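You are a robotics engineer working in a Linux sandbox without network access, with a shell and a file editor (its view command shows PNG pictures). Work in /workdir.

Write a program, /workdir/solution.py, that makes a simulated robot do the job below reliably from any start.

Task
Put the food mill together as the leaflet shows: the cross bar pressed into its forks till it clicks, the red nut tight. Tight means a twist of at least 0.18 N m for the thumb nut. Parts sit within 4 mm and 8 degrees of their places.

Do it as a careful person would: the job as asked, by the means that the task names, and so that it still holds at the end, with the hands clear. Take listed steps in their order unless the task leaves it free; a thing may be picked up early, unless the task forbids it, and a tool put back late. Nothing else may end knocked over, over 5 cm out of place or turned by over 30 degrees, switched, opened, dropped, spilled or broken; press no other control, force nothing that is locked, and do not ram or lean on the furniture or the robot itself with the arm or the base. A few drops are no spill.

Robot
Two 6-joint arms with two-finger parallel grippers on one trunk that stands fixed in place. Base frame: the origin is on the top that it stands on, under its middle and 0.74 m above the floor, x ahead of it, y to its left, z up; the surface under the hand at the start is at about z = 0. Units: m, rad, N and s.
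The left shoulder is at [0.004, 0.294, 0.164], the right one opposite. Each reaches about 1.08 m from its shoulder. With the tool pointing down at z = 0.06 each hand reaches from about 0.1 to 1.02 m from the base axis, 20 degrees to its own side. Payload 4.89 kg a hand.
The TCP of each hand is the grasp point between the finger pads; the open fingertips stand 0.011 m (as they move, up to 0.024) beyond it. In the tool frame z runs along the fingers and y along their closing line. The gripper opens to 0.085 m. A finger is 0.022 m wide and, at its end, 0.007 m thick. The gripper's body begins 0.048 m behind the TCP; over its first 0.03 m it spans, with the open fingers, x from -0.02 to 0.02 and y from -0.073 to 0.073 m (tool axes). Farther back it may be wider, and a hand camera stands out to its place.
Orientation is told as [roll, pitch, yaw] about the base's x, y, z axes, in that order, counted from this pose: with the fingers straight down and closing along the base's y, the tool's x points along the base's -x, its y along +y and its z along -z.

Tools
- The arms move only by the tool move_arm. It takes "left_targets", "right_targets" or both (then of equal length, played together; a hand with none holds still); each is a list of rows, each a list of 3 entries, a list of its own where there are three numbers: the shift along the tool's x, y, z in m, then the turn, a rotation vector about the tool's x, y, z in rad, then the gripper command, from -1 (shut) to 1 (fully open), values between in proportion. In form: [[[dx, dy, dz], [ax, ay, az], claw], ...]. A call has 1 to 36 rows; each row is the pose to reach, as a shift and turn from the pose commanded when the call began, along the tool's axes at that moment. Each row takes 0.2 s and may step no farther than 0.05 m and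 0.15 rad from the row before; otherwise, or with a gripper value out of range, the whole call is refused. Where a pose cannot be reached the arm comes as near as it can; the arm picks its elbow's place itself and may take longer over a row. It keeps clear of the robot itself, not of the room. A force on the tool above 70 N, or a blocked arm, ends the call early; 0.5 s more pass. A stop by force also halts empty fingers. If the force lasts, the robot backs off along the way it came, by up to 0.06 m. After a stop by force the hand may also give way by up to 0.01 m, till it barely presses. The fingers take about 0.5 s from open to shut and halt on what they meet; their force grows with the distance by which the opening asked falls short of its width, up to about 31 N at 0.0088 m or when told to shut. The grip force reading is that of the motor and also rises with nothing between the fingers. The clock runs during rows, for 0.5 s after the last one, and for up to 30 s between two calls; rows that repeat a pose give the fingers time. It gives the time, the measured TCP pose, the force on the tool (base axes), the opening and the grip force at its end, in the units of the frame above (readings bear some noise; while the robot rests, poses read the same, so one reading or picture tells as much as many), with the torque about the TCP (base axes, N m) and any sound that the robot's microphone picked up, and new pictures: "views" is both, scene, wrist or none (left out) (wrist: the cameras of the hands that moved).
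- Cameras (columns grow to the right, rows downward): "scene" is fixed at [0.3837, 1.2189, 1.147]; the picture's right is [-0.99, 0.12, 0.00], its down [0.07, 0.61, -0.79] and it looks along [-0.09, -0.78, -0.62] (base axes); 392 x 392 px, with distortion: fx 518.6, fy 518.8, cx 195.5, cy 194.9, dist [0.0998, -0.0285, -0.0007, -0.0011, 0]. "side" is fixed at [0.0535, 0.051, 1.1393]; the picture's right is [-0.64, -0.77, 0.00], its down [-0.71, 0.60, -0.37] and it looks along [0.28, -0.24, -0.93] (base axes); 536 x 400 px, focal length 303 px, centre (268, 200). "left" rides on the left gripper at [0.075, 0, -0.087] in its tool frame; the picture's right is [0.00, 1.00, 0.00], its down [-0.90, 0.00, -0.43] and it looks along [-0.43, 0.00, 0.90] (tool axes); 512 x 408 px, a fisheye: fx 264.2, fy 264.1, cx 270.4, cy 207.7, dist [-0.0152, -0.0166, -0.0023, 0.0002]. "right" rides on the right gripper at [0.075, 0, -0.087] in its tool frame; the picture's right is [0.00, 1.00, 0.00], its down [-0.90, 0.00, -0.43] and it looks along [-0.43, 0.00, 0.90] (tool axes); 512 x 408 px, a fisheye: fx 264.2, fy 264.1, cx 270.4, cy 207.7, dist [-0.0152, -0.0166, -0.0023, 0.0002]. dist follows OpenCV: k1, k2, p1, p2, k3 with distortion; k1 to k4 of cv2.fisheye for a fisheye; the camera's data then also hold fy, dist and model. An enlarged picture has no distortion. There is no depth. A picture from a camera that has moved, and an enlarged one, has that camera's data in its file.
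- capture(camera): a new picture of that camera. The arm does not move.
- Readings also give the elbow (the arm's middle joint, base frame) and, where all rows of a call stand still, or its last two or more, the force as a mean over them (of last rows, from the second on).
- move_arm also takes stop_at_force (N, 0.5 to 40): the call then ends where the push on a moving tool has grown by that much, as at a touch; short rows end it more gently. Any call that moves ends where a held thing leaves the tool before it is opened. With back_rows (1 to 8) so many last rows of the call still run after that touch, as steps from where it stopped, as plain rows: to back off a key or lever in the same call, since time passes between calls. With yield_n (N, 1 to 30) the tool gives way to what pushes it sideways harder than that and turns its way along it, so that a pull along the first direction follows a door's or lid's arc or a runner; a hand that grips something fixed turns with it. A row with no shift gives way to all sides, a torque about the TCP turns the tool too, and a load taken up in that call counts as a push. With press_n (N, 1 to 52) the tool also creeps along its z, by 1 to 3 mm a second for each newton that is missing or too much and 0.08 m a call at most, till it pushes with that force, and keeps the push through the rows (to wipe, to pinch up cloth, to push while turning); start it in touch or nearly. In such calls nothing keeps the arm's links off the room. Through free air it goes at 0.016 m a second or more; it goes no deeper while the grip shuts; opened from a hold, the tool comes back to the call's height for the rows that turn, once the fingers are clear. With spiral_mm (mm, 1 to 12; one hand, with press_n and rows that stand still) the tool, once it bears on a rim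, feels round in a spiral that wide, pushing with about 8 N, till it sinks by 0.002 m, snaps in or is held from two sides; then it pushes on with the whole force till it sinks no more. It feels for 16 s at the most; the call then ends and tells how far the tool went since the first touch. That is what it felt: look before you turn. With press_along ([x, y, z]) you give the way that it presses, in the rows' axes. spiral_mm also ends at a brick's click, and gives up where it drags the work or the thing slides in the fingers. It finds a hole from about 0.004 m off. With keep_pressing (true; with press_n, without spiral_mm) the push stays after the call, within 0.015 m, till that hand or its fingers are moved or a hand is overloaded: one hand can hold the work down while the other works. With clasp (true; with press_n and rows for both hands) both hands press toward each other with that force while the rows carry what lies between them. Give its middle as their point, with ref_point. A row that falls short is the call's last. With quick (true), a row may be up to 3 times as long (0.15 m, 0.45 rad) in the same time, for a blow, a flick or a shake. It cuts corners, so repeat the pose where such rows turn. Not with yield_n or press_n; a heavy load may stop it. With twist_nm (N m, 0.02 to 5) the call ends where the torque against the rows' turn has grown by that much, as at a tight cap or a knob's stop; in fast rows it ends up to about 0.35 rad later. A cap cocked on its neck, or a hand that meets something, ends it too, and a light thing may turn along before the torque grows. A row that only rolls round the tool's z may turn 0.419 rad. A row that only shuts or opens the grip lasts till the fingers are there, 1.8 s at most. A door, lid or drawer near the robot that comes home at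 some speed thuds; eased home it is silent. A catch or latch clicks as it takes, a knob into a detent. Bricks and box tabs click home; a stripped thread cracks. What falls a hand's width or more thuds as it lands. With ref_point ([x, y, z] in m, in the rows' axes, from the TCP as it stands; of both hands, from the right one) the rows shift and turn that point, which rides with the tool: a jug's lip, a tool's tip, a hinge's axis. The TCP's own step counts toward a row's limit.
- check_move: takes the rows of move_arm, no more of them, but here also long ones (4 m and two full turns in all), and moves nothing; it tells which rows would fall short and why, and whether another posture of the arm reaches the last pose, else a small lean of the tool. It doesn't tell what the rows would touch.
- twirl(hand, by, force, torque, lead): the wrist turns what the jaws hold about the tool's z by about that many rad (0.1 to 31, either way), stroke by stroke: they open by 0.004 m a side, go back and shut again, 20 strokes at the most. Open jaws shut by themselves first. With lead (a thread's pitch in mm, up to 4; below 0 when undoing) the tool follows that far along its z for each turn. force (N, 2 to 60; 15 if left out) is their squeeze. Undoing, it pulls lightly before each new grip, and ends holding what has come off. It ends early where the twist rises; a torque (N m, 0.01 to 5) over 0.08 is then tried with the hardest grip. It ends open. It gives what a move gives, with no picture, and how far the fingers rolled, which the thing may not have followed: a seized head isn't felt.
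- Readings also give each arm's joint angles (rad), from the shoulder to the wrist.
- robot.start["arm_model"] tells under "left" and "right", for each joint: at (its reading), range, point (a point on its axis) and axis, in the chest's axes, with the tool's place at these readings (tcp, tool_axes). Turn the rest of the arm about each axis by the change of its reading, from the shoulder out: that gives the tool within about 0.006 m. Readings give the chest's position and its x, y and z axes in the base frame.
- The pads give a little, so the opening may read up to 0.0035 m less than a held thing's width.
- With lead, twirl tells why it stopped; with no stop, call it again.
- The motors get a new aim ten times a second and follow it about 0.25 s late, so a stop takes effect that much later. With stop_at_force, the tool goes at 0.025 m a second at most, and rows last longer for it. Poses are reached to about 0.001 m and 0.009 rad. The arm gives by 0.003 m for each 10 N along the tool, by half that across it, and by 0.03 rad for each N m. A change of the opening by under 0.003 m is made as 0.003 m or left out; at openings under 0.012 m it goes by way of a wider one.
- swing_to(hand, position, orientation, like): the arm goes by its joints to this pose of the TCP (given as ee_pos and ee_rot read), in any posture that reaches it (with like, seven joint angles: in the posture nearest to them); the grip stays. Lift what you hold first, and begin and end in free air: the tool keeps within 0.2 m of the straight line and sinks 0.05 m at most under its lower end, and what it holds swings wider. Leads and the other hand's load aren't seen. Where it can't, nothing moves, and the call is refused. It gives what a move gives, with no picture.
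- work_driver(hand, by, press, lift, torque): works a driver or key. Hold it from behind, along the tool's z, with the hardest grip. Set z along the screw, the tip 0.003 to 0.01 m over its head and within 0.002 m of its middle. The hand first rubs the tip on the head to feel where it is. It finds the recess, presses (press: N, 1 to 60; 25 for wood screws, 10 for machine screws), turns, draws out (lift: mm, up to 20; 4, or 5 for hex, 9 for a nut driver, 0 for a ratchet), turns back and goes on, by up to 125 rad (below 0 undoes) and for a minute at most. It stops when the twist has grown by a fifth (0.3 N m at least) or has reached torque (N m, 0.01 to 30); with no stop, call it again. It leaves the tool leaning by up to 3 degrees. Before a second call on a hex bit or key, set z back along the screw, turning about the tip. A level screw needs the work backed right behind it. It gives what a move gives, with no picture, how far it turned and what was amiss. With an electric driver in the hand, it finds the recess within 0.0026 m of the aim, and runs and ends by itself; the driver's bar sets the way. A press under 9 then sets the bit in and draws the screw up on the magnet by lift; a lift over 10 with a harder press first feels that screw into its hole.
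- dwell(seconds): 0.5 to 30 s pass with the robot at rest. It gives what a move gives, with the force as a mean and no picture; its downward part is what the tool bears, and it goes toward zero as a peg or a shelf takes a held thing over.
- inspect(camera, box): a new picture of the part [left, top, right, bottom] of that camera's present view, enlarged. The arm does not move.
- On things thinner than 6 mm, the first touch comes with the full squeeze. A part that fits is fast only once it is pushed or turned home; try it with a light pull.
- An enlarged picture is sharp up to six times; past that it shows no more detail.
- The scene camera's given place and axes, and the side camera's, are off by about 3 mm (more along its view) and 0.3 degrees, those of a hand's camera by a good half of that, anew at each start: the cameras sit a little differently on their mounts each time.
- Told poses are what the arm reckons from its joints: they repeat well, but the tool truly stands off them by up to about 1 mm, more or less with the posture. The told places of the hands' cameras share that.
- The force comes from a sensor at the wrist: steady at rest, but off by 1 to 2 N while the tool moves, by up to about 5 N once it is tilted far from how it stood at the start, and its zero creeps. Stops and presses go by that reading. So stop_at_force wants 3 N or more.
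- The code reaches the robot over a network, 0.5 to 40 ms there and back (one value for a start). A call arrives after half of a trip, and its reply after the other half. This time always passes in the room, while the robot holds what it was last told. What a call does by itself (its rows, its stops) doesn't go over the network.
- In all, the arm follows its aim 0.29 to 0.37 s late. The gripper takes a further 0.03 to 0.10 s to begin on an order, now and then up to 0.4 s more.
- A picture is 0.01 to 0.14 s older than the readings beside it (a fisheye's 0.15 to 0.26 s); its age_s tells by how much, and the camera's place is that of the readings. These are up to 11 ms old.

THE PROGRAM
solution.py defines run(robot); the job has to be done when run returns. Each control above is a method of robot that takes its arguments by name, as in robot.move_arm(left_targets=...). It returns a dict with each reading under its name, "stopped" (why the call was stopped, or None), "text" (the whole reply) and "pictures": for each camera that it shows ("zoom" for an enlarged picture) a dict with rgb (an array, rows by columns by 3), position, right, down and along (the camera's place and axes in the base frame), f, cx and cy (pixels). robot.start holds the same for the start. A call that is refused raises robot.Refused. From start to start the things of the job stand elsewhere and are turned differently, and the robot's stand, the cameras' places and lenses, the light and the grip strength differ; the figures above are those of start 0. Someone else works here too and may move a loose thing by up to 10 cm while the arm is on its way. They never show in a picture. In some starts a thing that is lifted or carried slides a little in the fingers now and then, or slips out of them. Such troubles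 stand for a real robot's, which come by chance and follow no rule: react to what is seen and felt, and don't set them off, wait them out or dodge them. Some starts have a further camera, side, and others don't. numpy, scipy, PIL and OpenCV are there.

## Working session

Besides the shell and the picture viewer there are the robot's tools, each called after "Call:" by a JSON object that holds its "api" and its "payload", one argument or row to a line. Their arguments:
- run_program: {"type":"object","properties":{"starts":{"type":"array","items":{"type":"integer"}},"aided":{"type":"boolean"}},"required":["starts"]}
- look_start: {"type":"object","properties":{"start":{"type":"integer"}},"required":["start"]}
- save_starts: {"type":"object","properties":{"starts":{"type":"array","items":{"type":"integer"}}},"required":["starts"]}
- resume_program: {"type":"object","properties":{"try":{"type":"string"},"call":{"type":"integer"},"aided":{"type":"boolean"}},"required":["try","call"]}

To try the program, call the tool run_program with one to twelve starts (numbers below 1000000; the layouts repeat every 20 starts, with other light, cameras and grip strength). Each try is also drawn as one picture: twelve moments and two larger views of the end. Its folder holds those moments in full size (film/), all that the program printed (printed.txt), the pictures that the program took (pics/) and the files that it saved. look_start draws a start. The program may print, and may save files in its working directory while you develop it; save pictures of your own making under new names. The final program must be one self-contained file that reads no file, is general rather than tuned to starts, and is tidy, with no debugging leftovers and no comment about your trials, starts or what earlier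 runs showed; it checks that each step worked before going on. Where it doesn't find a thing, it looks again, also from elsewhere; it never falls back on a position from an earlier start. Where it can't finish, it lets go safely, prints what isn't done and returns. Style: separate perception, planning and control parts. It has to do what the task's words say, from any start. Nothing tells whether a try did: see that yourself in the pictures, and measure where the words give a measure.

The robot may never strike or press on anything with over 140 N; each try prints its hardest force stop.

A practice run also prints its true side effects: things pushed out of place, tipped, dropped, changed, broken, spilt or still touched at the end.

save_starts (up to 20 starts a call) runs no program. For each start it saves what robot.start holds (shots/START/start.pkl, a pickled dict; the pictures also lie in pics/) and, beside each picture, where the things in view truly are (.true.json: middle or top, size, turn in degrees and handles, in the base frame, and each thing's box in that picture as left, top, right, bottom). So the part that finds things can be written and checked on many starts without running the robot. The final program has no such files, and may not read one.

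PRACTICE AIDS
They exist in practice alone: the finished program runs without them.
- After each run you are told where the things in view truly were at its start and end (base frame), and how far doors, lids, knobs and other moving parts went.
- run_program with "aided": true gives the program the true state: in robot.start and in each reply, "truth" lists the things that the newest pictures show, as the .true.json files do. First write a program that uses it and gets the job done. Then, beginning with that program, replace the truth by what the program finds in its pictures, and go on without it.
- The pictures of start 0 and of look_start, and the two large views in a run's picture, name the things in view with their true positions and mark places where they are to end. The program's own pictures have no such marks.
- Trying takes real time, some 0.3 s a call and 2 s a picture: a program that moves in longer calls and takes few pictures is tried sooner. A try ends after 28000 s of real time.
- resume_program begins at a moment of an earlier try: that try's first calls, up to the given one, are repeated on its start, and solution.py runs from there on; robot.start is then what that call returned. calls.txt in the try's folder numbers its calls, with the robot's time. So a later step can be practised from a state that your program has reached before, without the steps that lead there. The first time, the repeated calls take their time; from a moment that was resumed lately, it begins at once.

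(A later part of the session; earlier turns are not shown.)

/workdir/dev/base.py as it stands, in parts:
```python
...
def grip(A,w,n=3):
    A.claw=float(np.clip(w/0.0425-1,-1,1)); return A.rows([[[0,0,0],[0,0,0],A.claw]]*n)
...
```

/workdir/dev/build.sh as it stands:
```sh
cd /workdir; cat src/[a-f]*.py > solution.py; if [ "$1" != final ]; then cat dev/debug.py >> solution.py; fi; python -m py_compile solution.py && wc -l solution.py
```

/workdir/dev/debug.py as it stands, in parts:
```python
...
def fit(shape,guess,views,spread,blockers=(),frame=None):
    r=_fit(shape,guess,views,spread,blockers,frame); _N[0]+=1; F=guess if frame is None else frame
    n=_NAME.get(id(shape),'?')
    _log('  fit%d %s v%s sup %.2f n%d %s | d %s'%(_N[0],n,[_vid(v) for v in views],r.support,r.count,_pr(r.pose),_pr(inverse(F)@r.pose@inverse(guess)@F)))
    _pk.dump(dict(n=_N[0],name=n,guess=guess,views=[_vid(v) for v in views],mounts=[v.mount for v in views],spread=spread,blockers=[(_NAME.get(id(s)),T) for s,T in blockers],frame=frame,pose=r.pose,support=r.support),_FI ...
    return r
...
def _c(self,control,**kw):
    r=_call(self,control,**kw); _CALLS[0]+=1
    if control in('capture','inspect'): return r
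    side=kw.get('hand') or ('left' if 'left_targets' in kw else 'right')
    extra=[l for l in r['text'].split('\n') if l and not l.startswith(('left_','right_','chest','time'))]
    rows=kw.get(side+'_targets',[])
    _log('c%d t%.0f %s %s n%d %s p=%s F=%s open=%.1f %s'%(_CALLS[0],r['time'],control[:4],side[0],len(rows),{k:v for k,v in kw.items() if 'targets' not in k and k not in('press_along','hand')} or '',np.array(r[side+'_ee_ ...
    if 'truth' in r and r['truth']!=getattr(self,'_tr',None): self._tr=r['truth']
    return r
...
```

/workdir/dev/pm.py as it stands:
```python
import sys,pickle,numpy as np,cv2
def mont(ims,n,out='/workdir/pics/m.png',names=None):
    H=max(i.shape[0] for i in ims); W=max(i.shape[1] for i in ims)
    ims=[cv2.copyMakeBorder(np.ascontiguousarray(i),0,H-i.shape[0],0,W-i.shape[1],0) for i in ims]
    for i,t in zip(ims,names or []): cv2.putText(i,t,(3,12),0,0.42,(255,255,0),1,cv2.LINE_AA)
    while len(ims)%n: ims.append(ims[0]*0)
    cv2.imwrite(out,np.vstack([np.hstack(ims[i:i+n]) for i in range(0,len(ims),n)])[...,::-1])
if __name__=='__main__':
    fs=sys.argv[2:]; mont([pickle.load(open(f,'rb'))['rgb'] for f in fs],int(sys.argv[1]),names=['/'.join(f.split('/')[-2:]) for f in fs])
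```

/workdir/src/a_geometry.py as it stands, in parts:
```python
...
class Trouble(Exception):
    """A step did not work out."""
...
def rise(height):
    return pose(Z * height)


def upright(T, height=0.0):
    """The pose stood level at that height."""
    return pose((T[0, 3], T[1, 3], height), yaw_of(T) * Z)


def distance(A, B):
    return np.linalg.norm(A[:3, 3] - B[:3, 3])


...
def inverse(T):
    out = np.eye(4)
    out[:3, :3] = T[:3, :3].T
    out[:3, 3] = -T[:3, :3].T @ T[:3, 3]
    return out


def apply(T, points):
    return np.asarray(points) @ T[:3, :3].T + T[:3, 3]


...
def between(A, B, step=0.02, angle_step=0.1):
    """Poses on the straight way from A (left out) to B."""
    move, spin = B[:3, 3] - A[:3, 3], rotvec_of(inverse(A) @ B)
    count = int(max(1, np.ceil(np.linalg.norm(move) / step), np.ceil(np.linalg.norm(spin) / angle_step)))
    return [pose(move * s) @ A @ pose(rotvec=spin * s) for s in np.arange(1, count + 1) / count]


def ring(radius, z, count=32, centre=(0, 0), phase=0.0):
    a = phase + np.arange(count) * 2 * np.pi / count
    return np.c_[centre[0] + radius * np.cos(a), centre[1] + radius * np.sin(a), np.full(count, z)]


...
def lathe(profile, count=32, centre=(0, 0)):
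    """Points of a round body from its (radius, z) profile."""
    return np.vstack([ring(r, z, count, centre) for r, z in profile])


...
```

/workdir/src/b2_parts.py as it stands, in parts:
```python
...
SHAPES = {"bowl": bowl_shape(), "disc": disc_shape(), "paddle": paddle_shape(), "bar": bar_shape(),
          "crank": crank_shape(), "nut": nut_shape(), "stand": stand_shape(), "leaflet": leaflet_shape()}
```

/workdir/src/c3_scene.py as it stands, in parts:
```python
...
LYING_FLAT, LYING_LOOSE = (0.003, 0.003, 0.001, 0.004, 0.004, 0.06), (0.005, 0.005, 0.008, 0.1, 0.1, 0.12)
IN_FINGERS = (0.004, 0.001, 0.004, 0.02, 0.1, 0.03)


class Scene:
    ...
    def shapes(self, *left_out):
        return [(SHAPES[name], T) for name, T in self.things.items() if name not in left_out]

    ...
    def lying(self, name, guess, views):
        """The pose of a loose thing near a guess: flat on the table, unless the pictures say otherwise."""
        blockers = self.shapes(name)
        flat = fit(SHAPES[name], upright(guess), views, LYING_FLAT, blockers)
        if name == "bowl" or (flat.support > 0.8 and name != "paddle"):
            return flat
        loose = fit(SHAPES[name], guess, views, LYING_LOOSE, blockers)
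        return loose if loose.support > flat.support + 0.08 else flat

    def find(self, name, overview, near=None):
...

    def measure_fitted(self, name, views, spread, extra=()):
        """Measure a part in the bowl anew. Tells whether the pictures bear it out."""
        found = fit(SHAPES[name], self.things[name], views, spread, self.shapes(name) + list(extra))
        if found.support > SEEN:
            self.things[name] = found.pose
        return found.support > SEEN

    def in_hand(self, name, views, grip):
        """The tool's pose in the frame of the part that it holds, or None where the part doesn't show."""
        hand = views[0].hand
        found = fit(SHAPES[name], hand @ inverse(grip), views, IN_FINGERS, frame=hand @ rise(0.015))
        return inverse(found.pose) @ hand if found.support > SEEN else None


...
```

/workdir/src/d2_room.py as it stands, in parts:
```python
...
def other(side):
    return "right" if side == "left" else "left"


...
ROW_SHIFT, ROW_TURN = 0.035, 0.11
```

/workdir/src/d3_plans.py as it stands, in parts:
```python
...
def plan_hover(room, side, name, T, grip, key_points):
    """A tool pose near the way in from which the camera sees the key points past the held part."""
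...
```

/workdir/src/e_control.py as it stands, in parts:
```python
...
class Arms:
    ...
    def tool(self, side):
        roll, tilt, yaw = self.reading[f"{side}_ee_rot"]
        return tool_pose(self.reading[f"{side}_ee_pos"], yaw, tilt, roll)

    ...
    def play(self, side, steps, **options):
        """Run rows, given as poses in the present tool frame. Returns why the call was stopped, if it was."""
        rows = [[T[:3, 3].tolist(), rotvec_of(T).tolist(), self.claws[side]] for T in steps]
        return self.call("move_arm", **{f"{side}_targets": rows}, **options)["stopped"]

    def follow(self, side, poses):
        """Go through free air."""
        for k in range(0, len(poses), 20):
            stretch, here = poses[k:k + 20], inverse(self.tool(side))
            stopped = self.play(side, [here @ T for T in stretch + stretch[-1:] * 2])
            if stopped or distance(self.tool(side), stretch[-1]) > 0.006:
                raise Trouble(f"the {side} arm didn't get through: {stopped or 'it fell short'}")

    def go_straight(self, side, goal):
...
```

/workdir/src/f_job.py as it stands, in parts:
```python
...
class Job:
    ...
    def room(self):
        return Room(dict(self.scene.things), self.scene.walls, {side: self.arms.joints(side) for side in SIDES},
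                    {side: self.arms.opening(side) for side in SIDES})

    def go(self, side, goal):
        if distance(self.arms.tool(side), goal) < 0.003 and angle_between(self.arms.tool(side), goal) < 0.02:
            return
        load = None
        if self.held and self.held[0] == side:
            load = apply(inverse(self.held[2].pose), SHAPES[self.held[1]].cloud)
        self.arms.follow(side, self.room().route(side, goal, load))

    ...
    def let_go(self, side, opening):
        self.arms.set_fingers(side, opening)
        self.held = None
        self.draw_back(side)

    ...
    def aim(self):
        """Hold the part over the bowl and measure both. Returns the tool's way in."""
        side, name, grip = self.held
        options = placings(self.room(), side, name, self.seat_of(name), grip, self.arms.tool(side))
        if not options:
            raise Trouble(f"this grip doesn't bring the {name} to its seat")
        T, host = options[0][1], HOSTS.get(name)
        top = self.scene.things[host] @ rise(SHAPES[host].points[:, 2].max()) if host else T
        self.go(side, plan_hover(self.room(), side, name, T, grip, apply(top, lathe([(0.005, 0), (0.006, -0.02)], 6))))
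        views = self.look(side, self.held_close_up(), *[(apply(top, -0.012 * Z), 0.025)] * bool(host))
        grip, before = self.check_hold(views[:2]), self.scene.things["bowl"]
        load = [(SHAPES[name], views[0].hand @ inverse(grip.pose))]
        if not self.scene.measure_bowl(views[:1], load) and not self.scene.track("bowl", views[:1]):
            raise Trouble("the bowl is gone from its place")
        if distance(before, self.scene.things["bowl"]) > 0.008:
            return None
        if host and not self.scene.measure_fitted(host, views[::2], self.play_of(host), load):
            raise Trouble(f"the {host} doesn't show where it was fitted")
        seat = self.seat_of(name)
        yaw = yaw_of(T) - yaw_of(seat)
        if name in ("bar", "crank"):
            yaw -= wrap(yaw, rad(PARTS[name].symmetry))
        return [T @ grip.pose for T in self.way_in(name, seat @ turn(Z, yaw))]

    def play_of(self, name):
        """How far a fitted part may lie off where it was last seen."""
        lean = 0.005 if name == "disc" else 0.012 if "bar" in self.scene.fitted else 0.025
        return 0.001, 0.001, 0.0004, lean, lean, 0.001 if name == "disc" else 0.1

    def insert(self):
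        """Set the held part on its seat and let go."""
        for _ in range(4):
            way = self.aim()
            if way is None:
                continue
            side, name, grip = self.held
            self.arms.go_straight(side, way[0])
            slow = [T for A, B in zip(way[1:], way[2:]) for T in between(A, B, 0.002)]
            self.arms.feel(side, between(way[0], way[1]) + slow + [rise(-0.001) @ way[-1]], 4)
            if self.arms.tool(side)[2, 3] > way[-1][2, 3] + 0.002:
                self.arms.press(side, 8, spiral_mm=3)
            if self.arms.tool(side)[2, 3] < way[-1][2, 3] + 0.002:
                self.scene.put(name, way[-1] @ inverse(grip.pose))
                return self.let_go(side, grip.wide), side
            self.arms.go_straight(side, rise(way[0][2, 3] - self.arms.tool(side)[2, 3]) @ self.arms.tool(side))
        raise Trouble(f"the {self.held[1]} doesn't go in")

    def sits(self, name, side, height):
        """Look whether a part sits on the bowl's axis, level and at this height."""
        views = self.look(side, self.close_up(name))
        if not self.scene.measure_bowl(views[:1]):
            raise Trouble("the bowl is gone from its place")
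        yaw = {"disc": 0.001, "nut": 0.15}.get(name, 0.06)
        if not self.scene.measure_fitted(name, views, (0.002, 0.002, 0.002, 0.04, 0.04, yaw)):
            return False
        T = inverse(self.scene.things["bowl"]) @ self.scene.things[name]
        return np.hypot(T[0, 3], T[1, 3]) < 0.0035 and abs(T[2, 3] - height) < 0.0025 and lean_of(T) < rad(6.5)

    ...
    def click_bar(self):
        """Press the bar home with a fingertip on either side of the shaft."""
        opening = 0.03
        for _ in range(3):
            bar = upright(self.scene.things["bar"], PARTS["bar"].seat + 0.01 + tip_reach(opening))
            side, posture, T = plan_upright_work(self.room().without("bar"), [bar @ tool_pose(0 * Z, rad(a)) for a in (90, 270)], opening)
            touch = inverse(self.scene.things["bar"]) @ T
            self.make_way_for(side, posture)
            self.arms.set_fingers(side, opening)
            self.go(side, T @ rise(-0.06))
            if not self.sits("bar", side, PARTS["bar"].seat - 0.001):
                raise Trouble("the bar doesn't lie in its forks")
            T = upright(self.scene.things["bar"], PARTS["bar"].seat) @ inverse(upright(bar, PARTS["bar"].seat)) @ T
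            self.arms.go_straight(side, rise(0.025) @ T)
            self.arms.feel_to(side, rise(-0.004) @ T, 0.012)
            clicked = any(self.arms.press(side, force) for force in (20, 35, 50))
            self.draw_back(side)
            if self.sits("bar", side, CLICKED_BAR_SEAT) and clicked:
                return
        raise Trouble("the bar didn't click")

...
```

```bash
cd /workdir; cat src/d2_room.py src/d3_plans.py
```

```text
SELF_MARGIN, FREE_MARGIN = 0.038, 0.03


def other(side):
    return "right" if side == "left" else "left"


def arm_links(side, joints, opening):
    """One posture's capsules (start, end, radius): the links from the base out, then the hand."""
    T, links = skeleton(side, joints)
    reach = opening / 2 + 0.007
    hand = [((-0.04, 0, -0.099), (0.075, 0, -0.097), 0.028), ((0, -0.054, -0.075), (0, 0.054, -0.075), 0.024)]
    hand += [((0, s * (reach + 0.012), -0.04), (0, s * reach, tip_reach(opening) - 0.01), 0.016) for s in (1, -1)]
    return [(a[0], b[0], r) for a, b, r in links] + [(apply(T[0], a), apply(T[0], b), r) for a, b, r in hand]


def capsule_gaps(spheres, capsules):
    """For each posture, the least gap between its spheres (x, y, z, radius) and the capsules."""
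    start, end, radius = (np.stack(np.broadcast_arrays(*column), axis) for column, axis in zip(zip(*capsules), (-2, -2, -1)))
    axis = (end - start)[..., None, :, :]
    offset = spheres[:, :, None, :3] - start[..., None, :, :]
    offset -= axis * ((offset * axis).sum(-1) / (axis * axis).sum(-1)).clip(0, 1)[..., None]
    return (np.sqrt((offset * offset).sum(-1)) - radius - spheres[:, :, None, 3]).min((1, 2))


@dataclass
class Room:
    """What an arm has to keep clear of."""
    things: dict
    walls: np.ndarray
    joints: dict
    openings: dict

    def without(self, *names):
        return replace(self, things={name: T for name, T in self.things.items() if name not in names})

    def including(self, **things):
        return replace(self, things=self.things | things)

    def posed(self, side, joints, opening):
        return replace(self, joints=self.joints | {side: joints}, openings=self.openings | {side: opening})

    def shapes(self):
        return [(SHAPES[name], T) for name, T in self.things.items()]

    def links(self, side):
        """The capsules of the robot that may block this hand's camera."""
        own, others = (arm_links(s, self.joints[s], self.openings[s]) for s in (side, other(side)))
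        return own[:6] + others + MAST

    def thing_gaps(self, spheres):
        flat = spheres.reshape(-1, 4)
        gaps = (flat[:, :3] @ self.walls[:, :3].T + self.walls[:, 3]).min(1, initial=1.0) - flat[:, 3]
        for shape, T in self.shapes():
            local = apply(inverse(T), flat[:, :3])
            near = np.linalg.norm(local - shape.centre, axis=1) < shape.radius + flat[:, 3] + 2 * FREE_MARGIN
            gaps[near] = np.minimum(gaps[near], shape.gap(local[near]) - flat[near, 3])
        return gaps.reshape(spheres.shape[:2]).min(1)

    def gaps(self, side, joints, opening, load=None):
        """For each posture three gaps: to the robot (beyond its margin), to things and walls, to the table."""
        T, links = skeleton(side, joints)

        def riding(balls):
            centres = balls[:, :3] @ np.swapaxes(T[:, :3, :3], 1, 2) + T[:, None, :3, 3]
            return np.dstack([centres, np.broadcast_to(balls[:, 3], centres.shape[:2])])

        def beads(a, b, radius):
            count = 2 + int(np.linalg.norm(b[0] - a[0]) / 0.045)
            return np.dstack([np.linspace(a, b, count, axis=1), np.full((len(a), count), radius)])

        hand = np.hstack([riding(hand_spheres(opening))] + [beads(*link) for link in links[6:]])
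        whole = np.hstack([hand] + [beads(*link) for link in links[1:6]])
        rest = MAST + arm_links(other(side), self.joints[other(side)], self.openings[other(side)])
        robot = np.minimum(capsule_gaps(hand, links[:3]), capsule_gaps(whole, rest)) - SELF_MARGIN
        things = np.ones(len(T))
        if load is not None:
            carried = riding(np.c_[load, np.zeros(len(load))])
            things = np.minimum(capsule_gaps(carried, links[:5]), capsule_gaps(carried, rest))
            whole = np.hstack([whole, carried])
        return np.c_[robot, np.minimum(things, self.thing_gaps(whole)), (whole[..., 2] - whole[..., 3]).min(1)]

    def least_gaps(self, side, poses, opening, load=None):
        """The least gaps along the straight ways between the poses; negative where the arm can't go."""
        steps = poses[:1] + [T for A, B in zip(poses, poses[1:]) for T in between(A, B, 0.025, 0.2)]
        joints = [solve_joints(side, T) for T in steps]
        if any(q is None for q in joints) or np.abs(np.diff(joints, axis=0)).max(initial=0) > 0.8:
            return -np.ones(3)
        return self.gaps(side, np.array(joints), opening, load).min(0)

    def route(self, side, goal, load=None):
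        """Tool poses on a free way to the goal, with as much room as can be had. An empty hand keeps high."""
        opening, ends = self.openings[side], [self.joints[side], solve_joints(side, goal)]
        if ends[1] is None:
            raise Trouble("a pose is out of reach")
        end_poses = skeleton(side, ends)[0]
        end_gaps = self.gaps(side, np.array(ends), opening, load) - 0.001

        def clear(joints, margin):
            height = 0.16 if load is None and margin == FREE_MARGIN else FREE_MARGIN
            away = np.linalg.norm(skeleton(side, joints)[0][:, None, :3, 3] - end_poses[:, :3, 3], axis=2)
            eased = (end_gaps + away[..., None] * (0.02, 5 * margin, 3 * height)).min(1)
            return (self.gaps(side, joints, opening, load) >= np.minimum((0.001, margin, height), eased)).all(1)

        def free(a, b, margin):
            joints = np.linspace(a, b, 3 + int(np.abs(b - a) @ (30, 30, 25, 12, 12, 6)))
            return all(clear(joints[k::3], margin).all() for k in (1, 0, 2))

        for margin, count in ((FREE_MARGIN, 15), (0.02, 40), (0.012, 60), (0.005, 80)):
            stations = way_stations(side, end_poses, count)
            stops = shortest_way([*ends, *stations[clear(stations, margin)]], functools.partial(free, margin=margin))
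            if stops is not None:
                return [T for a, b in zip(stops, stops[1:]) for T in joint_line(side, a, b)]
        raise Trouble("no free way for the arm")


def way_stations(side, ends, count):
    """Postures to go by: over, behind and about both ends, and spread over the table."""
    random = np.random.default_rng(count)
    poses = [rise(up) @ T @ rise(-back) for T in ends for up in (0, 0.05, 0.12, 0.22) for back in (0, 0.08) if up or back]
    for T, size in itertools.product(ends, np.linspace(0.2, 1, count)):
        shift, spin = random.uniform((-0.16, -0.16, 0), (0.16, 0.16, 0.25)), random.normal(0, (0.15, 0.15, 0.6))
        poses.append(pose(size * shift) @ T @ pose(rotvec=size ** 2 * spin))
    for _ in range(count):
        poses.append(tool_pose(random.uniform((0.15, -0.6, 0.25), (0.5, 0.6, 0.45)), random.uniform(-2.5, 2.5)))
    return np.array([q for q in (solve_joints(side, T) for T in poses) if q is not None])


def shortest_way(postures, free, tries=400):
    """The shortest chain of free moves from the first posture to the second, checking moves only as needed."""
    postures = np.array(postures)
    lengths = np.linalg.norm((postures[:, None] - postures) * (1, 1, 1, 0.4, 0.4, 0.15), axis=2) + 0.02
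    checked = set()
    for _ in range(tries):
        before = dijkstra(lengths, indices=0, return_predecessors=True)[1]
        if before[1] < 0:
            break
        chain = [1]
        while chain[0]:
            chain.insert(0, before[chain[0]])
        for a, b in zip(chain, chain[1:]):
            if (a, b) not in checked and not free(postures[a], postures[b]):
                lengths[a, b] = lengths[b, a] = np.inf
                break
            checked.add((a, b))
        else:
            return postures[chain]
    return None


def joint_line(side, a, b):
    """Tool poses, each one row apart, on the straight way between two postures."""
    poses = skeleton(side, np.linspace(a, b, 40))[0]
    longest = max(max(distance(A, B) / ROW_SHIFT, angle_between(A, B) / ROW_TURN) for A, B in zip(poses, poses[1:]))
    return list(skeleton(side, np.linspace(a, b, 2 + int(39 * longest))[1:])[0])


ROW_SHIFT, ROW_TURN = 0.035, 0.11


@dataclass(frozen=True)
class Pinch:
    """A place on a part where the fingers can take it."""
    tips: tuple             # where the fingertips are, in the part's frame
    width: float
    yaws: tuple             # of the tool on the part, in degrees
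    cost: float = 0.0
    precise: bool = True    # firm enough to fit the part; else only to move it


@dataclass(frozen=True)
class Part:
    pinches: tuple
    symmetry: float         # it fits again after this turn, in degrees
    seat: float             # height of its underside when in place
    entry: float            # height of its underside before it meets anything


ALL_ROUND = tuple(range(0, 360, 15))
PARTS = {
    "disc": Part((Pinch((0, 0, 0.006), 0.01, ALL_ROUND),), 15, 0.044, 0.135),
    "paddle": Part((Pinch((0, 0, 0.056), 0.012, ALL_ROUND),), 15, 0.047, 0.135),
    "bar": Part(tuple(Pinch((x, 0, 0.0025), 0.02, (0, 180), 12 * abs(x), abs(x) < 0.04)
                      for x in (0, -0.03, 0.03, -0.06, 0.06, -0.088, 0.088)), 180, 0.118, 0.164),
    "crank": Part((Pinch((0, 0, 0.003), 0.022, (90, 270)), Pinch((0, 0, 0.007), 0.022, (0, 180), 0.3),
                   Pinch((0, KNOB[1], 0.016), 0.0234, ALL_ROUND, 0.5, False)), 90, 0.131, 0.164),
    "nut": Part((Pinch((0, 0, 0.0035), 0.026, ALL_ROUND[1::2]),), 15, 0.151, 0.164),
}
SIDE_ROOM, LOOK_BACK, LIFT = 0.007, 0.08, 0.025
FITTING_TILTS, MOVING_TILTS = (0, 12, -12, 25), (0, 12, -12, 25, -25, 35, -35, 45, 55)
REST_POSTURES = [np.array([pan, lift, 1.55 - lift, 1.55, np.pi / 2, 0])
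                 for pan, lift in ((0, -0.15), (-0.8, -0.15), (-1.5, -0.15), (-0.45, -0.4), (0.7, -0.15))]


@dataclass
class Grip:
    """The tool's pose in a part's frame, and the width between the fingers."""
    pose: np.ndarray
    width: float

    @property
    def wide(self):
        return self.width + 2 * SIDE_ROOM


@dataclass
class Transfer:
    """Which arm takes a part with which grip while the other one rests, and whether it can fit it so."""
    side: str
    rest: np.ndarray
    grip: Grip
    direct: bool


def grip_at(pinch, yaw, tilt):
    """Whatever the tilt, the pads' lowest corner stays at the height of the tips."""
    middle = pinch.tips + Z * (0.008 * np.cos(tilt) + 0.011 * abs(np.sin(tilt)))
    return Grip(tool_pose(middle, yaw, tilt) @ rise(0.008 - tip_reach(pinch.width)), pinch.width)


def rooms_with_idle_arm(room, side):
    """The room for this arm, with the other one in each of its free rest postures."""
    idle, clear = other(side), room.posed(side, REST_POSTURES[0], FULLY_OPEN)
    return [room.posed(idle, q, FULLY_OPEN) for q in REST_POSTURES if (clear.gaps(idle, q, FULLY_OPEN) > (0, 0.02, 0)).all()]


def strain(side, T, gaps):
    """What speaks against a pose: little room, joints near their ends, a stretched arm."""
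    q = solve_joints(side, T)
    slack = np.minimum(q - JOINT_RANGE[:, 0], JOINT_RANGE[:, 1] - q).min()
    return np.maximum(np.array([0.02, 0.025, 0.45, 1.2]) - (gaps[0], gaps[1], slack, q[2]), 0) @ (25, 60, 1, 0.5)


def lift_way(hold):
    return [hold, rise(LIFT) @ hold]


def pick_strain(room, side, name, T, grip):
    """The strain of taking the part, which lies at T, with this grip; infinite if that can't be done."""
    hold, around = T @ grip.pose, room.without(name)
    gaps = around.least_gaps(side, [hold @ rise(-LOOK_BACK), *lift_way(hold)], grip.wide)
    if (gaps < (0, 0.003, 0)).any():
        return np.inf
    if replace(room, things={name: T}).least_gaps(side, [hold, hold @ rise(-0.05)], grip.wide)[1] < 0:
        return np.inf
    return strain(side, hold, gaps)


def placings(room, side, name, seat, grip, origin):
    """(cost, the part's final pose) for each way of bringing it from a tool pose to its seat, the best first."""
    part, found = PARTS[name], []
    around = room.without(name, "disc", "paddle", "bar")
    for yaw in rad(np.arange(0, 360, part.symmetry)):
        T = seat @ turn(Z, yaw)
        hold = T @ grip.pose
        gaps = around.least_gaps(side, [rise(part.entry - part.seat + 0.04) @ hold, hold, hold @ rise(-0.06)], grip.wide)
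        if (gaps > (0, 0.004, 0)).all():
            travel = np.abs(solve_joints(side, hold) - solve_joints(side, origin, 0.2)).max()
            found.append((strain(side, hold, gaps) + 0.15 * travel, T))
    return sorted(found, key=lambda option: option[0])


def plan_transfer(room, name, seat, failed):
    """The best way to take a part: straight to its seat, or else to a free spot. Failed holds count against."""
    T, best, least = room.things[name], None, np.inf
    rooms = [(side, 0.15 * rank, work) for side in SIDES for rank, work in enumerate(rooms_with_idle_arm(room, side))]
    for direct, tilts in ((True, FITTING_TILTS), (False, MOVING_TILTS)):
        for tilt, pinch, (side, rank_cost, work) in itertools.product(rad(tilts), PARTS[name].pinches, rooms):
            base = 1.5 * (not direct) + (1.5 if direct else 0.5) * abs(tilt) + pinch.cost + rank_cost
            if base >= least or (direct and not pinch.precise):
                continue
            grips = [grip_at(pinch, yaw, tilt) for yaw in rad(pinch.yaws)]
            costs = [base + pick_strain(work, side, name, T, grip)
                     + 0.6 * sum(s == side and angle_between(T @ grip.pose, F) < 0.4 for s, F in failed) for grip in grips]
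            cost, grip = min(costs), grips[np.argmin(costs)]
            if direct and cost < least:
                cost += 0.5 * min((s for s, _ in placings(work, side, name, seat, grip, T @ grip.pose)), default=np.inf)
            if cost < least:
                best, least = Transfer(side, work.joints[other(side)], grip, direct), cost
    if best is None:
        raise Trouble(f"no hand can get at the {name}")
    return best


def plan_set_down(room, side, name, grip):
    """A pose on the bare table where this arm can leave the held part, handy for either hand to take."""
    around, options = room.without(name), []
    here = skeleton(side, room.joints[side])[0][0]
    for spot in corners(np.arange(0.22, 0.62, 0.04), np.arange(-0.6, 0.61, 0.05), [0]):
        reach = np.linalg.norm((spot - SHOULDER * (1, SIDES[side], 0)))
        if not 0.3 < reach < 0.7:
            continue
        for yaw in rad(range(0, 360, 30)):
            T = pose(spot, yaw * Z)
            free = around.thing_gaps(np.c_[apply(T, SHAPES[name].cloud), 0 * SHAPES[name].cloud[:, 0]][None])[0]
            if free > 0.02:
                options.append((20 * max(0.06 - free, 0) + abs(reach - 0.42) + 0.5 * distance(T, here), T))
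    best, least = None, np.inf
    upright_grips = [grip_at(PARTS[name].pinches[0], yaw, 0) for yaw in rad((0, 90, 180, 270))
                     if round(np.degrees(yaw)) in PARTS[name].pinches[0].yaws]
    for cost, T in sorted(options, key=lambda option: option[0]):
        if cost < least:
            cost += pick_strain(around, side, name, T, grip)
        if cost < least:
            cost += min(pick_strain(around, side, name, T, again) for again in upright_grips)
        if cost < least:
            best, least = T, cost
    if best is None:
        raise Trouble(f"no free spot for the {name}")
    return best


def camera_eye(hand):
    return apply(hand, CAMERA_PLACE)


def plan_hover(room, side, name, T, grip, key_points):
    """A tool pose near the way in from which the camera sees the key points past the held part."""
    over, best, most = rise(PARTS[name].entry - T[2, 3]) @ T @ grip.pose, None, -np.inf
    load = apply(inverse(grip.pose), SHAPES[name].cloud)
    for offset in corners((0, -0.02, 0.02, 0.04, 0.07), (0, -0.02, 0.02, -0.04, 0.04), (0.015, 0.035)):
        hand = pose(unit(over[:3, 0] * (-1, -1, 0)) * offset[0] + unit(over[:3, 1] * (1, 1, 0)) * offset[1] + Z * offset[2]) @ over
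        blockers = [(hand_shape(round(grip.width * 1000)), hand), (SHAPES[name], hand @ inverse(grip.pose))]
        merit = (~hidden(camera_eye(hand), key_points, blockers, -0.003)).mean() - 3 * np.linalg.norm(offset)
        if merit > most and (room.least_gaps(side, [hand, over], grip.width, load) > 0).all():
            best, most = hand, merit
    if best is None:
        raise Trouble(f"no room to hold the {name} over the bowl")
    return best


def plan_lookouts(room, side, point, count, height):
    """Tool poses over a point, turned as differently as can be, from which the camera sees it."""
    options = []
    for yaw in rad(np.arange(0, 360, 15)):
        T = tool_pose(point + Z * height, yaw) @ pose(-0.025 * X)
        if (room.least_gaps(side, [T], FULLY_OPEN) > (0.003, 0.02, 0)).all():
            q = solve_joints(side, T)
            if not robot_hides(camera_eye(T), point + ring(0.04, 0, 6), [], room.posed(side, q, FULLY_OPEN).links(side), 0).any():
                options.append((q[5], T))
    options.sort(key=lambda option: option[0])
    options = [option for option in options if abs(option[0]) < 2.3] or options
    if not options:
        return []
    picks = np.unique(np.linspace(0, len(options) - 1, count + 2 * (count == 1)).round().astype(int))
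    picks = picks[len(picks) // 2:][:1] if count == 1 else picks
    return [options[k][1] for k in picks]


def plan_upright_work(room, poses, opening):
    """(arm, the other one's rest posture, tool pose): the best of these poses to come down on from above."""
    best, least = None, np.inf
    for side in SIDES:
        for rank, work in enumerate(rooms_with_idle_arm(room, side)):
            for T in poses:
                gaps = work.least_gaps(side, [T @ rise(-LOOK_BACK), T], opening)
                cost = strain(side, T, gaps) + 0.15 * rank if (gaps > 0).all() else np.inf
                cost += 0.3 * distance(skeleton(side, room.joints[side])[0][0], T)
                if cost < least:
                    best, least = (side, work.joints[other(side)], T), cost
    if best is None:
        raise Trouble("no hand can get over the bowl")
    return best


def stop_pose(axis, azimuth, tilt):
    """Shut fingers, pointing at the shaft, in the way of the crank's knob."""
    return tool_pose(axis * (1, 1, 0) + 0.08 * ring(1, 0, 1, phase=azimuth)[0] + 0.16 * Z, azimuth, tilt)


def plan_tightening(room):
    """(turning arm, its grip's pose, the azimuth and tilt of the other hand that keeps the crank from turning)."""
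    nut, best, least = room.things["nut"], None, np.inf
    grips = [upright(nut, nut[2, 3]) @ grip_at(PARTS["nut"].pinches[0], yaw, 0).pose for yaw in rad(ALL_ROUND[1::2])]
    towards_handle = yaw_of(room.things["bowl"]) + rad(77)
    for side, tilt, turn_by in itertools.product(SIDES, rad((80, 70, 60)), rad(np.arange(-180, 180, 10))):
        holder, azimuth = other(side), towards_handle + turn_by
        stop = stop_pose(nut[:3, 3], azimuth, tilt)
        gaps = room.posed(side, REST_POSTURES[0], FULLY_OPEN).least_gaps(holder, [stop @ rise(-0.07), stop], 0)
        if (gaps < (0, 0.006, 0.02)).any():
            continue
        cost = strain(holder, stop, gaps) + 0.15 * abs(turn_by) + (rad(80) - tilt)
        joints = [(q, T) for q, T in ((solve_joints(side, T), T) for T in grips) if q is not None]
        if cost >= least or len(joints) < 9:
            continue
        work = room.without("nut", "paddle").posed(holder, solve_joints(holder, stop), 0)
        gaps = work.gaps(side, np.array([q for q, _ in joints]), 0.04)
        cost += 40 * max(-gaps[:, 0].min(), 0)
        if (gaps.min(0) > (-0.02, 0.003, 0)).all() and cost < least:
            start = max(range(len(joints)), key=lambda k: min(gaps[k, 0], 0.02) - 0.002 * abs(joints[k][0][5]))
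            best, least = (side, inverse(nut) @ joints[start][1], azimuth, tilt), cost
    if best is None:
        raise Trouble("no way to hold the crank while the nut is turned")
    return best
```

```bash
cd /workdir; sed -i "s/if l and not l.startswith(('left_','right_','chest','time'))\]/if l and not l.startswith(('left_','right_','chest','time')) and 'joints allow' not in l]/" dev/debug.py; sed -e 's/| *[a-z_ ]*joints allow[^|]*//g' runs/022_start1/log.txt | cut -c1-260 | tail -60; ls runs/022_start1 | grep -v '^v[0-9]'; cat dev/lib.py
```

```text
  fit62 bowl v[41, 42, 43, 44, 45, 46] sup 0.29 n1677 p=[375.9 111.9   0.1] r=[-0.   0.1 -4.8] | d p=[5.7 4.4 0.1] r=[-0.   0.1  1.2]
  fit63 stand v[41, 42, 43, 44, 45, 46] sup 0.93 n1928 p=[483.7 -99.   -0.3] r=[-0.   0.1  0.2] | d p=[ 0.7  1.  -0.3] r=[-0.   0.1  0.2]
  fit64 stand v[41, 42, 43, 44, 45, 46] sup 0.28 n1990 p=[451.2 -99.1   0. ] r=[-0.   0.   0.1] | d p=[1.2 0.9 0. ] r=[-0.   0.   0.1]
  fit65 stand v[41, 42, 43, 44, 45, 46] sup 0.66 n1940 p=[471.4 -99.4   0.7] r=[-0.7  2.5  0.6] | d p=[21.4  0.6  0.7] r=[-0.7  2.5  0.6]
  fit66 stand v[41, 42, 43, 44, 45, 46] sup 0.33 n1981 p=[483.5 -74.   -0.2] r=[0.  0.  0.5] | d p=[ 0.5 -4.  -0.2] r=[0.  0.  0.5]
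  fit67 stand v[41, 42, 43, 44, 45, 46] sup 0.47 n1886 p=[483.8 -83.7  -1. ] r=[-0.   0.8  0.6] | d p=[  0.8 -13.7  -1. ] r=[-0.   0.8  0.6]
  fit68 crank v[41, 42, 43, 44, 45, 46] sup 0.81 n1308 p=[402.7 382.5  -0.5] r=[-0.  -0.  -3.9] | d p=[-1.2 -0.5 -0.5] r=[-0.  -0.   1.1]
  fit69 crank v[41, 42, 43, 44, 45, 46] sup 0.46 n387 p=[136.8 825.7   0.2] r=[ -0.    0.  103.9] | d p=[1.  3.5 0.2] r=[-0.   0.  -1.1]
  fit70 crank v[41, 42, 43, 44, 45, 46] sup 0.48 n411 p=[135.2 821.4  -5.6] r=[ 1.1  2.9 99.1] | d p=[-2.8  6.1 -5.6] r=[ 2.6  0.8 -5.9]
  fit71 crank v[41, 42, 43, 44, 45, 46] sup 0.24 n1583 p=[222.6 155.9  -0.2] r=[ -0.   -0.  164.4] | d p=[-0.6  4.  -0.2] r=[-0.  -0.  -0.6]
  fit72 crank v[41, 42, 43, 44, 45, 46] sup 0.36 n1509 p=[222.4 156.2 -13.7] r=[ -2.3  -6.2 164.6] | d p=[ -0.3   3.8 -13.7] r=[-4.4  1.  -0.2]
  fit73 bar v[41, 42, 43, 44, 45, 46] sup 0.94 n2462 p=[196.2 233.1  -0.6] r=[ -0.   -0.  108.2] | d p=[ 1.6  2.3 -0.6] r=[-0.   0.   0.2]
  fit74 bar v[41, 42, 43, 44, 45, 46] sup 0.70 n2490 p=[206.5 201.9  -1.2] r=[  0.   -0.  108.2] | d p=[-0.6 -0.7 -1.2] r=[-0.  -0.  -5.8]
  fit75 bar v[41, 42, 43, 44, 45, 46] sup 0.70 n2490 p=[205.7 204.3  -2.3] r=[  0.8  -0.  108.2] | d p=[ 1.9 -0.9 -2.3] r=[ 0.3 -0.6 -5.8]
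  fit76 bar v[41, 42, 43, 44, 45, 46] sup 0.18 n719 p=[367.7 103.8  -0. ] r=[ -0.    0.  136.6] | d p=[ 0.1 -1.  -0. ] r=[0.  0.  2.6]
  fit77 bar v[41, 42, 43, 44, 45, 46] sup 0.34 n785 p=[367.7  95.4  -3.7] r=[  1.5  -4.2 132.1] | d p=[-6.   5.  -3.7] r=[-2.6 -2.4 -1.8]
  fit78 nut v[41, 42, 43, 44, 45, 46] sup 0.85 n530 p=[202.2  87.6  -0.5] r=[-0.   0.   0.4] | d p=[ 0.2 -1.4 -0.5] r=[-0.   0.   0.4]
  plan bar left direct True rest [ 0.  -0.1] tilt 12 grip [-3.3  0.  28.1] 0.2s
> take bar
c134 t299 move r n8  p=[ 487.8 -285.6  349.9] F=[-0.4 -0.2  0.2] open=85.1 right joints allow a turn about the tool's z of: [2.967, -2.967]
c135 t301 move l n3  p=[488.3 286.3 349.8] F=[-0.1 -0.4  0.2] open=34.0 left joints allow a turn about the tool's z of: [2.967, -2.967]
c136 t304 move l n14  p=[202.5 215.2 105. ] F=[ 0.5 -0.7 -0.3] open=34.5 left joints allow a turn about the tool's z of: [2.269, -3.665]
  fit79 bar v[47, 48] sup 0.99 n919 p=[197.8 233.2  -0.5] r=[  0.1  -0.  108.3] | d p=[-0.4 -1.5 -0.5] r=[ 0.  -0.1  0. ]
c139 t306 move l n3  p=[204.3 214.1 104.6] F=[ 0.3 -0.2 -0.2] open=34.5 left joints allow a turn about the tool's z of: [2.269, -3.665]
c140 t309 move l n8 {'stop_at_force': 5} p=[201.1 223.   62.2] F=[ 0.1 -0.1 -0.2] open=34.0 left joints allow a turn about the tool's z of: [2.269, -3.665]
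  fit80 bar v[49, 50] sup 0.99 n925 p=[197.9 233.   -0.3] r=[ -0.    0.  108.2] | d p=[-0.3 -0.  -0.3] r=[ 0.  0. -0.]
c143 t311 move l n3  p=[201.1 223.   62.3] F=[ 0.5 -0.5 -0.1] open=34.0 left joints allow a turn about the tool's z of: [2.269, -3.665]
c144 t314 move l n8 {'stop_at_force': 5} p=[198.9 229.9  27.8] F=[ 0.3 -0.1 -0.1] open=34.0 left joints allow a turn about the tool's z of: [2.269, -3.665]
c145 t315 move l n3  p=[198.8 229.9  27.8] F=[ 0.3 -0.4 -0.2] open=20.0 left joints allow a turn about the tool's z of: [2.269, -3.665]
c146 t316 move l n3  p=[198.7 229.9  52.2] F=[ 0.  -0.6 -2. ] open=20.0 left joints allow a turn about the tool's z of: [2.269, -3.665]
> insert
> aim
c147 t322 move l n22  p=[417.1  93.4 231.2] F=[ 0.7  0.6 -1.1] open=20.0 left joints allow a turn about the tool's z of: [3.491, -2.443]
c148 t323 move l n3  p=[425.2  77.  206.8] F=[ 0.5  0.4 -1.7] open=20.0 left joints allow a turn about the tool's z of: [3.491, -2.443]
  fit81 bar v[51, 52] sup 0.83 n751 p=[422.   77.6 178.6] r=[  -0.1    0.1 -177.1] | d p=[-0.1  0.7  0.1] r=[ 0.   0.3 -0.2]
  fit82 bowl v[51] sup 0.86 n303 p=[399.  116.3  -0.2] r=[-0.   0.1  3.3] | d p=[ 0.1  0.4 -0.1] r=[-0.  -0.   0.3]
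  fit83 paddle v[51, 53] sup 0.66 n697 p=[398.  118.4  45.6] r=[ 0.1  0.3 78.3] | d p=[-0.1 -0.3  0.2] r=[ 0.1 -0.1 -0.1]
c152 t326 move l n4  p=[401.4 118.1 192.3] F=[ 0.7 -0.3 -1.4] open=20.0 left joints allow a turn about the tool's z of: [3.491, -2.618]
c153 t332 move l n27 {'stop_at_force': 4} p=[402.2 115.9 145.5] F=[ 0.4  0.2 -0.9] open=20.0 left joints allow a turn about the tool's z of: [3.491, -2.618]
c154 t333 move l n3  p=[402.2 115.9 145.5] F=[ 0.5  0.3 -0.7] open=34.5 left joints allow a turn about the tool's z of: [3.491, -2.618]
c155 t335 move l n5  p=[418.  116.7 223.9] F=[ 1.1  0.1 -1.2] open=34.5 left joints allow a turn about the tool's z of: [3.316, -2.618]
> sits bar left
  fit84 bowl v[54] sup 0.84 n322 p=[398.9 116.1  -0.3] r=[-0.   0.1  3.2] | d p=[-0.1 -0.2 -0.2] r=[-0.   0.  -0.1]
  fit85 bar v[54, 55] sup 0.75 n863 p=[398.7 116.6 117.1] r=[  -0.5   -0.2 -177. ] | d p=[ 0.4 -0.3 -0.9] r=[ 0.1 -0.3 -0.3]
## Done: fit the cross bar.
> click_bar
c158 t337 move l n3  p=[418.  116.7 223.8] F=[ 1.2  0.2 -1.2] open=30.4 left joints allow a turn about the tool's z of: [3.316, -2.618]
c159 t341 move l n17  p=[398.4 117.2 211.5] F=[ 0.5 -0.1 -0.3] open=30.4 left joints allow a turn about the tool's z of: [1.92, -4.014]
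> sits bar left
  fit86 bowl v[56] sup 0.84 n340 p=[399.3 115.7  -0.5] r=[-0.   0.1  3. ] | d p=[ 0.3 -0.4 -0.2] r=[ 0.   0.  -0.2]
  fit87 bar v[56, 57] sup 0.90 n820 p=[399.7 115.6 116.6] r=[  -1.1   -0.3 -177.2] | d p=[-0.6  0.6 -0.3] r=[ 0.1 -0.4  0. ]
c162 t344 move l n4  p=[400.3 115.2 176.4] F=[-0.4 -0.6  0.2] open=30.4 left joints allow a turn about the tool's z of: [1.92, -4.014]
c163 t346 move l n8 {'stop_at_force': 5} p=[400.  115.3 150.8] F=[ 0.  -0.3  0.8] open=30.4 left joints allow a turn about the tool's z of: [1.92, -4.014] | stopped in row 7 (left hand): the force on the tool changed by as much as was asked; the commanded pose
c164 t349 move l n12 {'press_n': 20} p=[400.4 115.2 150.7] F=[-1.2 -0.1 21.1] open=27.1 left joints allow a turn about the tool's z of: [1.92, -4.014]
c165 t352 move l n12 {'press_n': 35} p=[400.1 115.2 149.5] F=[-4.3  1.8 35.2] open=27.6 left joints allow a turn about the tool's z of: [1.92, -4.014] | heard: snap
c166 t353 move l n5  p=[399.4 115.8 209.9] F=[-0.5 -0.2 -0.1] open=30.4 left joints allow a turn about the tool's z of: [1.92, -4.014] | stopped in row 3 (left hand): the held thing left the tool; the commanded pose is now the measured one
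## Stopping: the left arm didn't get through: stopped in row 3 (left hand): the held thing left the tool; the commanded pose is now the measured one. Not done: click the cross bar home; fit the crank; fit the thumb nut; tighten the thumb nut.
> free_hands
c167 t355 move l n5  p=[399.5 115.9 290.1] F=[ 0.  -0.4 -0.7] open=30.4 left joints allow a turn about the tool's z of: [1.92, -4.014]
c168 t359 move l n16  p=[488.9 286.1 350.1] F=[-0.6 -0.8 -0.6] open=30.4 left joints allow a turn about the tool's z of: [2.967, -2.967]
calls.txt
film
film.png
fits.pkl
log.txt
pics
printed.txt
solution.py
import glob,pickle,sys,time,os
sys.path.insert(0,'/workdir/dev')
for f in sorted(glob.glob('/workdir/src/[a-f]*.py')): exec(compile(open(f).read(),f,'exec'))
from pm import mont
np.set_printoptions(precision=4,suppress=True,linewidth=200)
R0=np.diag([-1.,1,-1])
def oldview(f,side='left',opening=None,mount=None,wide=None):
    p=pickle.load(open(f,'rb'))
    if 'tcp' not in p and os.path.exists(f.rsplit('_z',1)[0]+'.pkl'): q=pickle.load(open(f.rsplit('_z',1)[0]+'.pkl','rb'))
    else: q=p
    if 'tcp' in q:
        H=pose(q['tcp']); H[:3,:3]=q['R']
    else:
        # from the camera
        C=np.eye(4); C[:3,:3]=np.c_[q['right'],q['down'],q['along']]; C[:3,3]=q['position']
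        L=np.eye(4); L[:3,:3]=np.c_[Y,np.cross(CAMERA_AXIS,Y),CAMERA_AXIS]; L[:3,3]=CAMERA_PLACE
        H=C@inverse(L); u,_,v=np.linalg.svd(H[:3,:3]); H[:3,:3]=u@v
    v=View(p,H,opening if opening is not None else p.get('opening',0.085),np.eye(4) if mount is None else mount,[]); v.src=p; v.name=f
    return v
NAMES={'food mill bowl':'bowl','sieve disc':'disc','paddle':'paddle','mill crank':'crank','cross bar':'bar','thumb nut':'nut','leaflet':'leaflet'}
def truths(lst):
    out={}
    for t in lst:
        n=NAMES.get(t['name'],'stand' if 'stand' in t['name'] else None)
        if n is None: continue
        T=pose([*t['centre'][:2],t['foot_top_z'][0]],Z*rad(t['yaw']))
        if n=='bowl': T=T@pose(-0.045*Y)
        if n=='crank': T=T@pose(-0.036*Y)
        out[n]=T
    return out
def overlay(view,items,blockers=(),k=1,crop=None,col=(255,0,255)):
    im=cv2.resize(view.rgb,None,fx=k,fy=k,interpolation=cv2.INTER_CUBIC)
    for shape,T in items:
        o=Outline(view,shape,T,list(blockers))
        if not len(o.points): continue
        px,_=o.trace(inverse(view.camera())@T); ag=o.agreement(inverse(view.camera())@T,view.edges)
        for u,a in zip((px+0.5)*k-0.5,ag): cv2.circle(im,(int(round(u[0]*16)),int(round(u[1]*16))),14,(0,255,0) if a>0.35 else col,-1,cv2.LINE_AA,4)
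    return im
def pr(T): return 'p=%s r=%s'%(np.round(T[:3,3]*1e3,1),np.round(np.degrees(rotvec_of(T)),1))
def tool_of(read,side):
    T=pose(read[side+'_ee_pos']); T[:3,:3]=Rotation.from_euler('xyz',read[side+'_ee_rot']).as_matrix()@R0; return T
def survey_views(d):
    out=[]
    for side in SIDES:
        for k in range(3):
            v=oldview(f'{d}/{side}{k}.pkl'); other='right' if side=='left' else 'left'; s=SIDES[other]
            q=solve_joints(side,v.hand,0.3)
            H=pose((0.33,0.34*s,0.42)); H[:3,:3]=Rotation.from_euler('y',rad(10) if other=='left' else 0).as_matrix()@R0
            q2=solve_joints(other,H,0.3)
            links=[(a[0],b[0],r) for a,b,r in skeleton(side,q)[1][:6]+skeleton(other,q2)[1]]+MAST
            v.links=links; v.side=side; out.append(v)
    return out
def survey_truth(d):
    tr={}
    for side in SIDES:
        for k in range(3): tr.update(truths(pickle.load(open(f'{d}/{side}{k}.pkl','rb'))['read']['truth']))
    return tr
DIRS=sorted(glob.glob('/workdir/runs/01[67]_start*'),key=lambda d:int(d.split('start')[1])%20)
```

```bash
cd /workdir; python - <<'E'
import re
def sub(f,a,b,n=1):
    s=open(f).read(); assert s.count(a)>=1,(f,a); open(f,'w').write(s.replace(a,b) if n==0 else s.replace(a,b,n))
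sub('src/e_control.py','''        for k in range(0, len(poses), 20):
            stretch, here = poses[k:k + 20], inverse(self.tool(side))
            stopped = self.play(side, [here @ T for T in stretch + stretch[-1:] * 2])
            if stopped or distance(self.tool(side), stretch[-1]) > 0.006:
                raise Trouble(f"the {side} arm didn't get through: {stopped or 'it fell short'}")
''','''        while poses:
            stretch, here = poses[:20], inverse(self.tool(side))
            stopped = self.play(side, [here @ T for T in stretch + stretch[-1:] * 2])
            if stopped and "left the tool" in stopped and self.claws[side] > -1:
                near = min(range(len(stretch)), key=lambda k: distance(self.tool(side), stretch[k]))
                poses = between(self.tool(side), stretch[near], ROW_SHIFT, ROW_TURN) + poses[near + 1:]
            elif stopped or distance(self.tool(side), stretch[-1]) > 0.006:
                raise Trouble(f"the {side} arm didn't get through: {stopped or 'it fell short'}")
            else:
                poses = poses[20:]
''')
sub('src/c3_scene.py','''        blockers = self.shapes(name)
        flat = fit(SHAPES[name], upright(guess), views, LYING_FLAT, blockers)
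''','''        blockers = self.shapes(name)
        flat = fit(SHAPES[name], upright(guess), views, LYING_FLAT, blockers)
''')
sub('src/c3_scene.py','''        found = fit(SHAPES[name], hand @ inverse(grip), views, IN_FINGERS, frame=hand @ rise(0.015))
''','''        found = likelier(*(fit(SHAPES[name], hand @ inverse(grip), views, spread, frame=hand @ rise(0.015))
                           for spread in (AS_GRIPPED, SLID)))
''')
sub('src/c3_scene.py','''IN_FINGERS = (0.004, 0.001, 0.004, 0.02, 0.1, 0.03)
''','''AS_GRIPPED, SLID = (0.001, 0.001, 0.0002, 0.005, 0.02, 0.02), (0.004, 0.001, 0.004, 0.02, 0.1, 0.03)


def likelier(expected, other):
    """The expected fit, unless the pictures clearly favour the other."""
    return other if other.support > expected.support + 0.08 else expected
''')
sub('src/c3_scene.py','''        loose = fit(SHAPES[name], guess, views, LYING_LOOSE, blockers)
        return loose if loose.support > flat.support + 0.08 else flat
''','''        return likelier(flat, fit(SHAPES[name], guess, views, LYING_LOOSE, blockers))
''')
sub('src/c3_scene.py','''    def measure_fitted(self, name, views, spread, extra=()):
        """Measure a part in the bowl anew. Tells whether the pictures bear it out."""
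        found = fit(SHAPES[name], self.things[name], views, spread, self.shapes(name) + list(extra))
''','''    def measure_fitted(self, name, views, spreads, extra=()):
        """Measure a part in the bowl anew, the narrowest spread first. Tells whether the pictures bear it out."""
        blockers = self.shapes(name) + list(extra)
        found = functools.reduce(likelier, (fit(SHAPES[name], self.things[name], views, s, blockers) for s in spreads))
''')
sub('src/f_job.py','views[::2], self.play_of(host), load)','views[::2], [self.play_of(host)], load)')
sub('src/f_job.py','''        if not self.scene.measure_fitted(name, views, (0.002, 0.002, 0.002, 0.04, 0.04, yaw)):
''','''        lean = {"disc": 0.003, "bar": 0.01}.get(name, 0.03)
        spreads = (0.001, 0.001, 0.0002, lean, lean, yaw), (0.003, 0.003, 0.003, 0.05, 0.05, yaw)
        if not self.scene.measure_fitted(name, views, spreads):
''')
sub('src/f_job.py','''        self.go(side, plan_hover(self.room(), side, name, T, grip, apply(top, lathe([(0.005, 0), (0.006, -0.02)], 6))))
''','''        keys = apply(top, lathe([(0.005, 0), (0.006, -0.02)], 6) if host else ring(0.097, 0.07, 12))
        self.go(side, plan_hover(self.room(), side, name, T, grip, keys))
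''')
sub('src/f_job.py','''            touch = inverse(self.scene.things["bar"]) @ T
''','')
sub('src/f_job.py','''                return self.let_go(side, grip.wide), side
''','''                return self.let_go(side, grip.wide)
''')
E
sh dev/build.sh
```

```text
1812 solution.py
```

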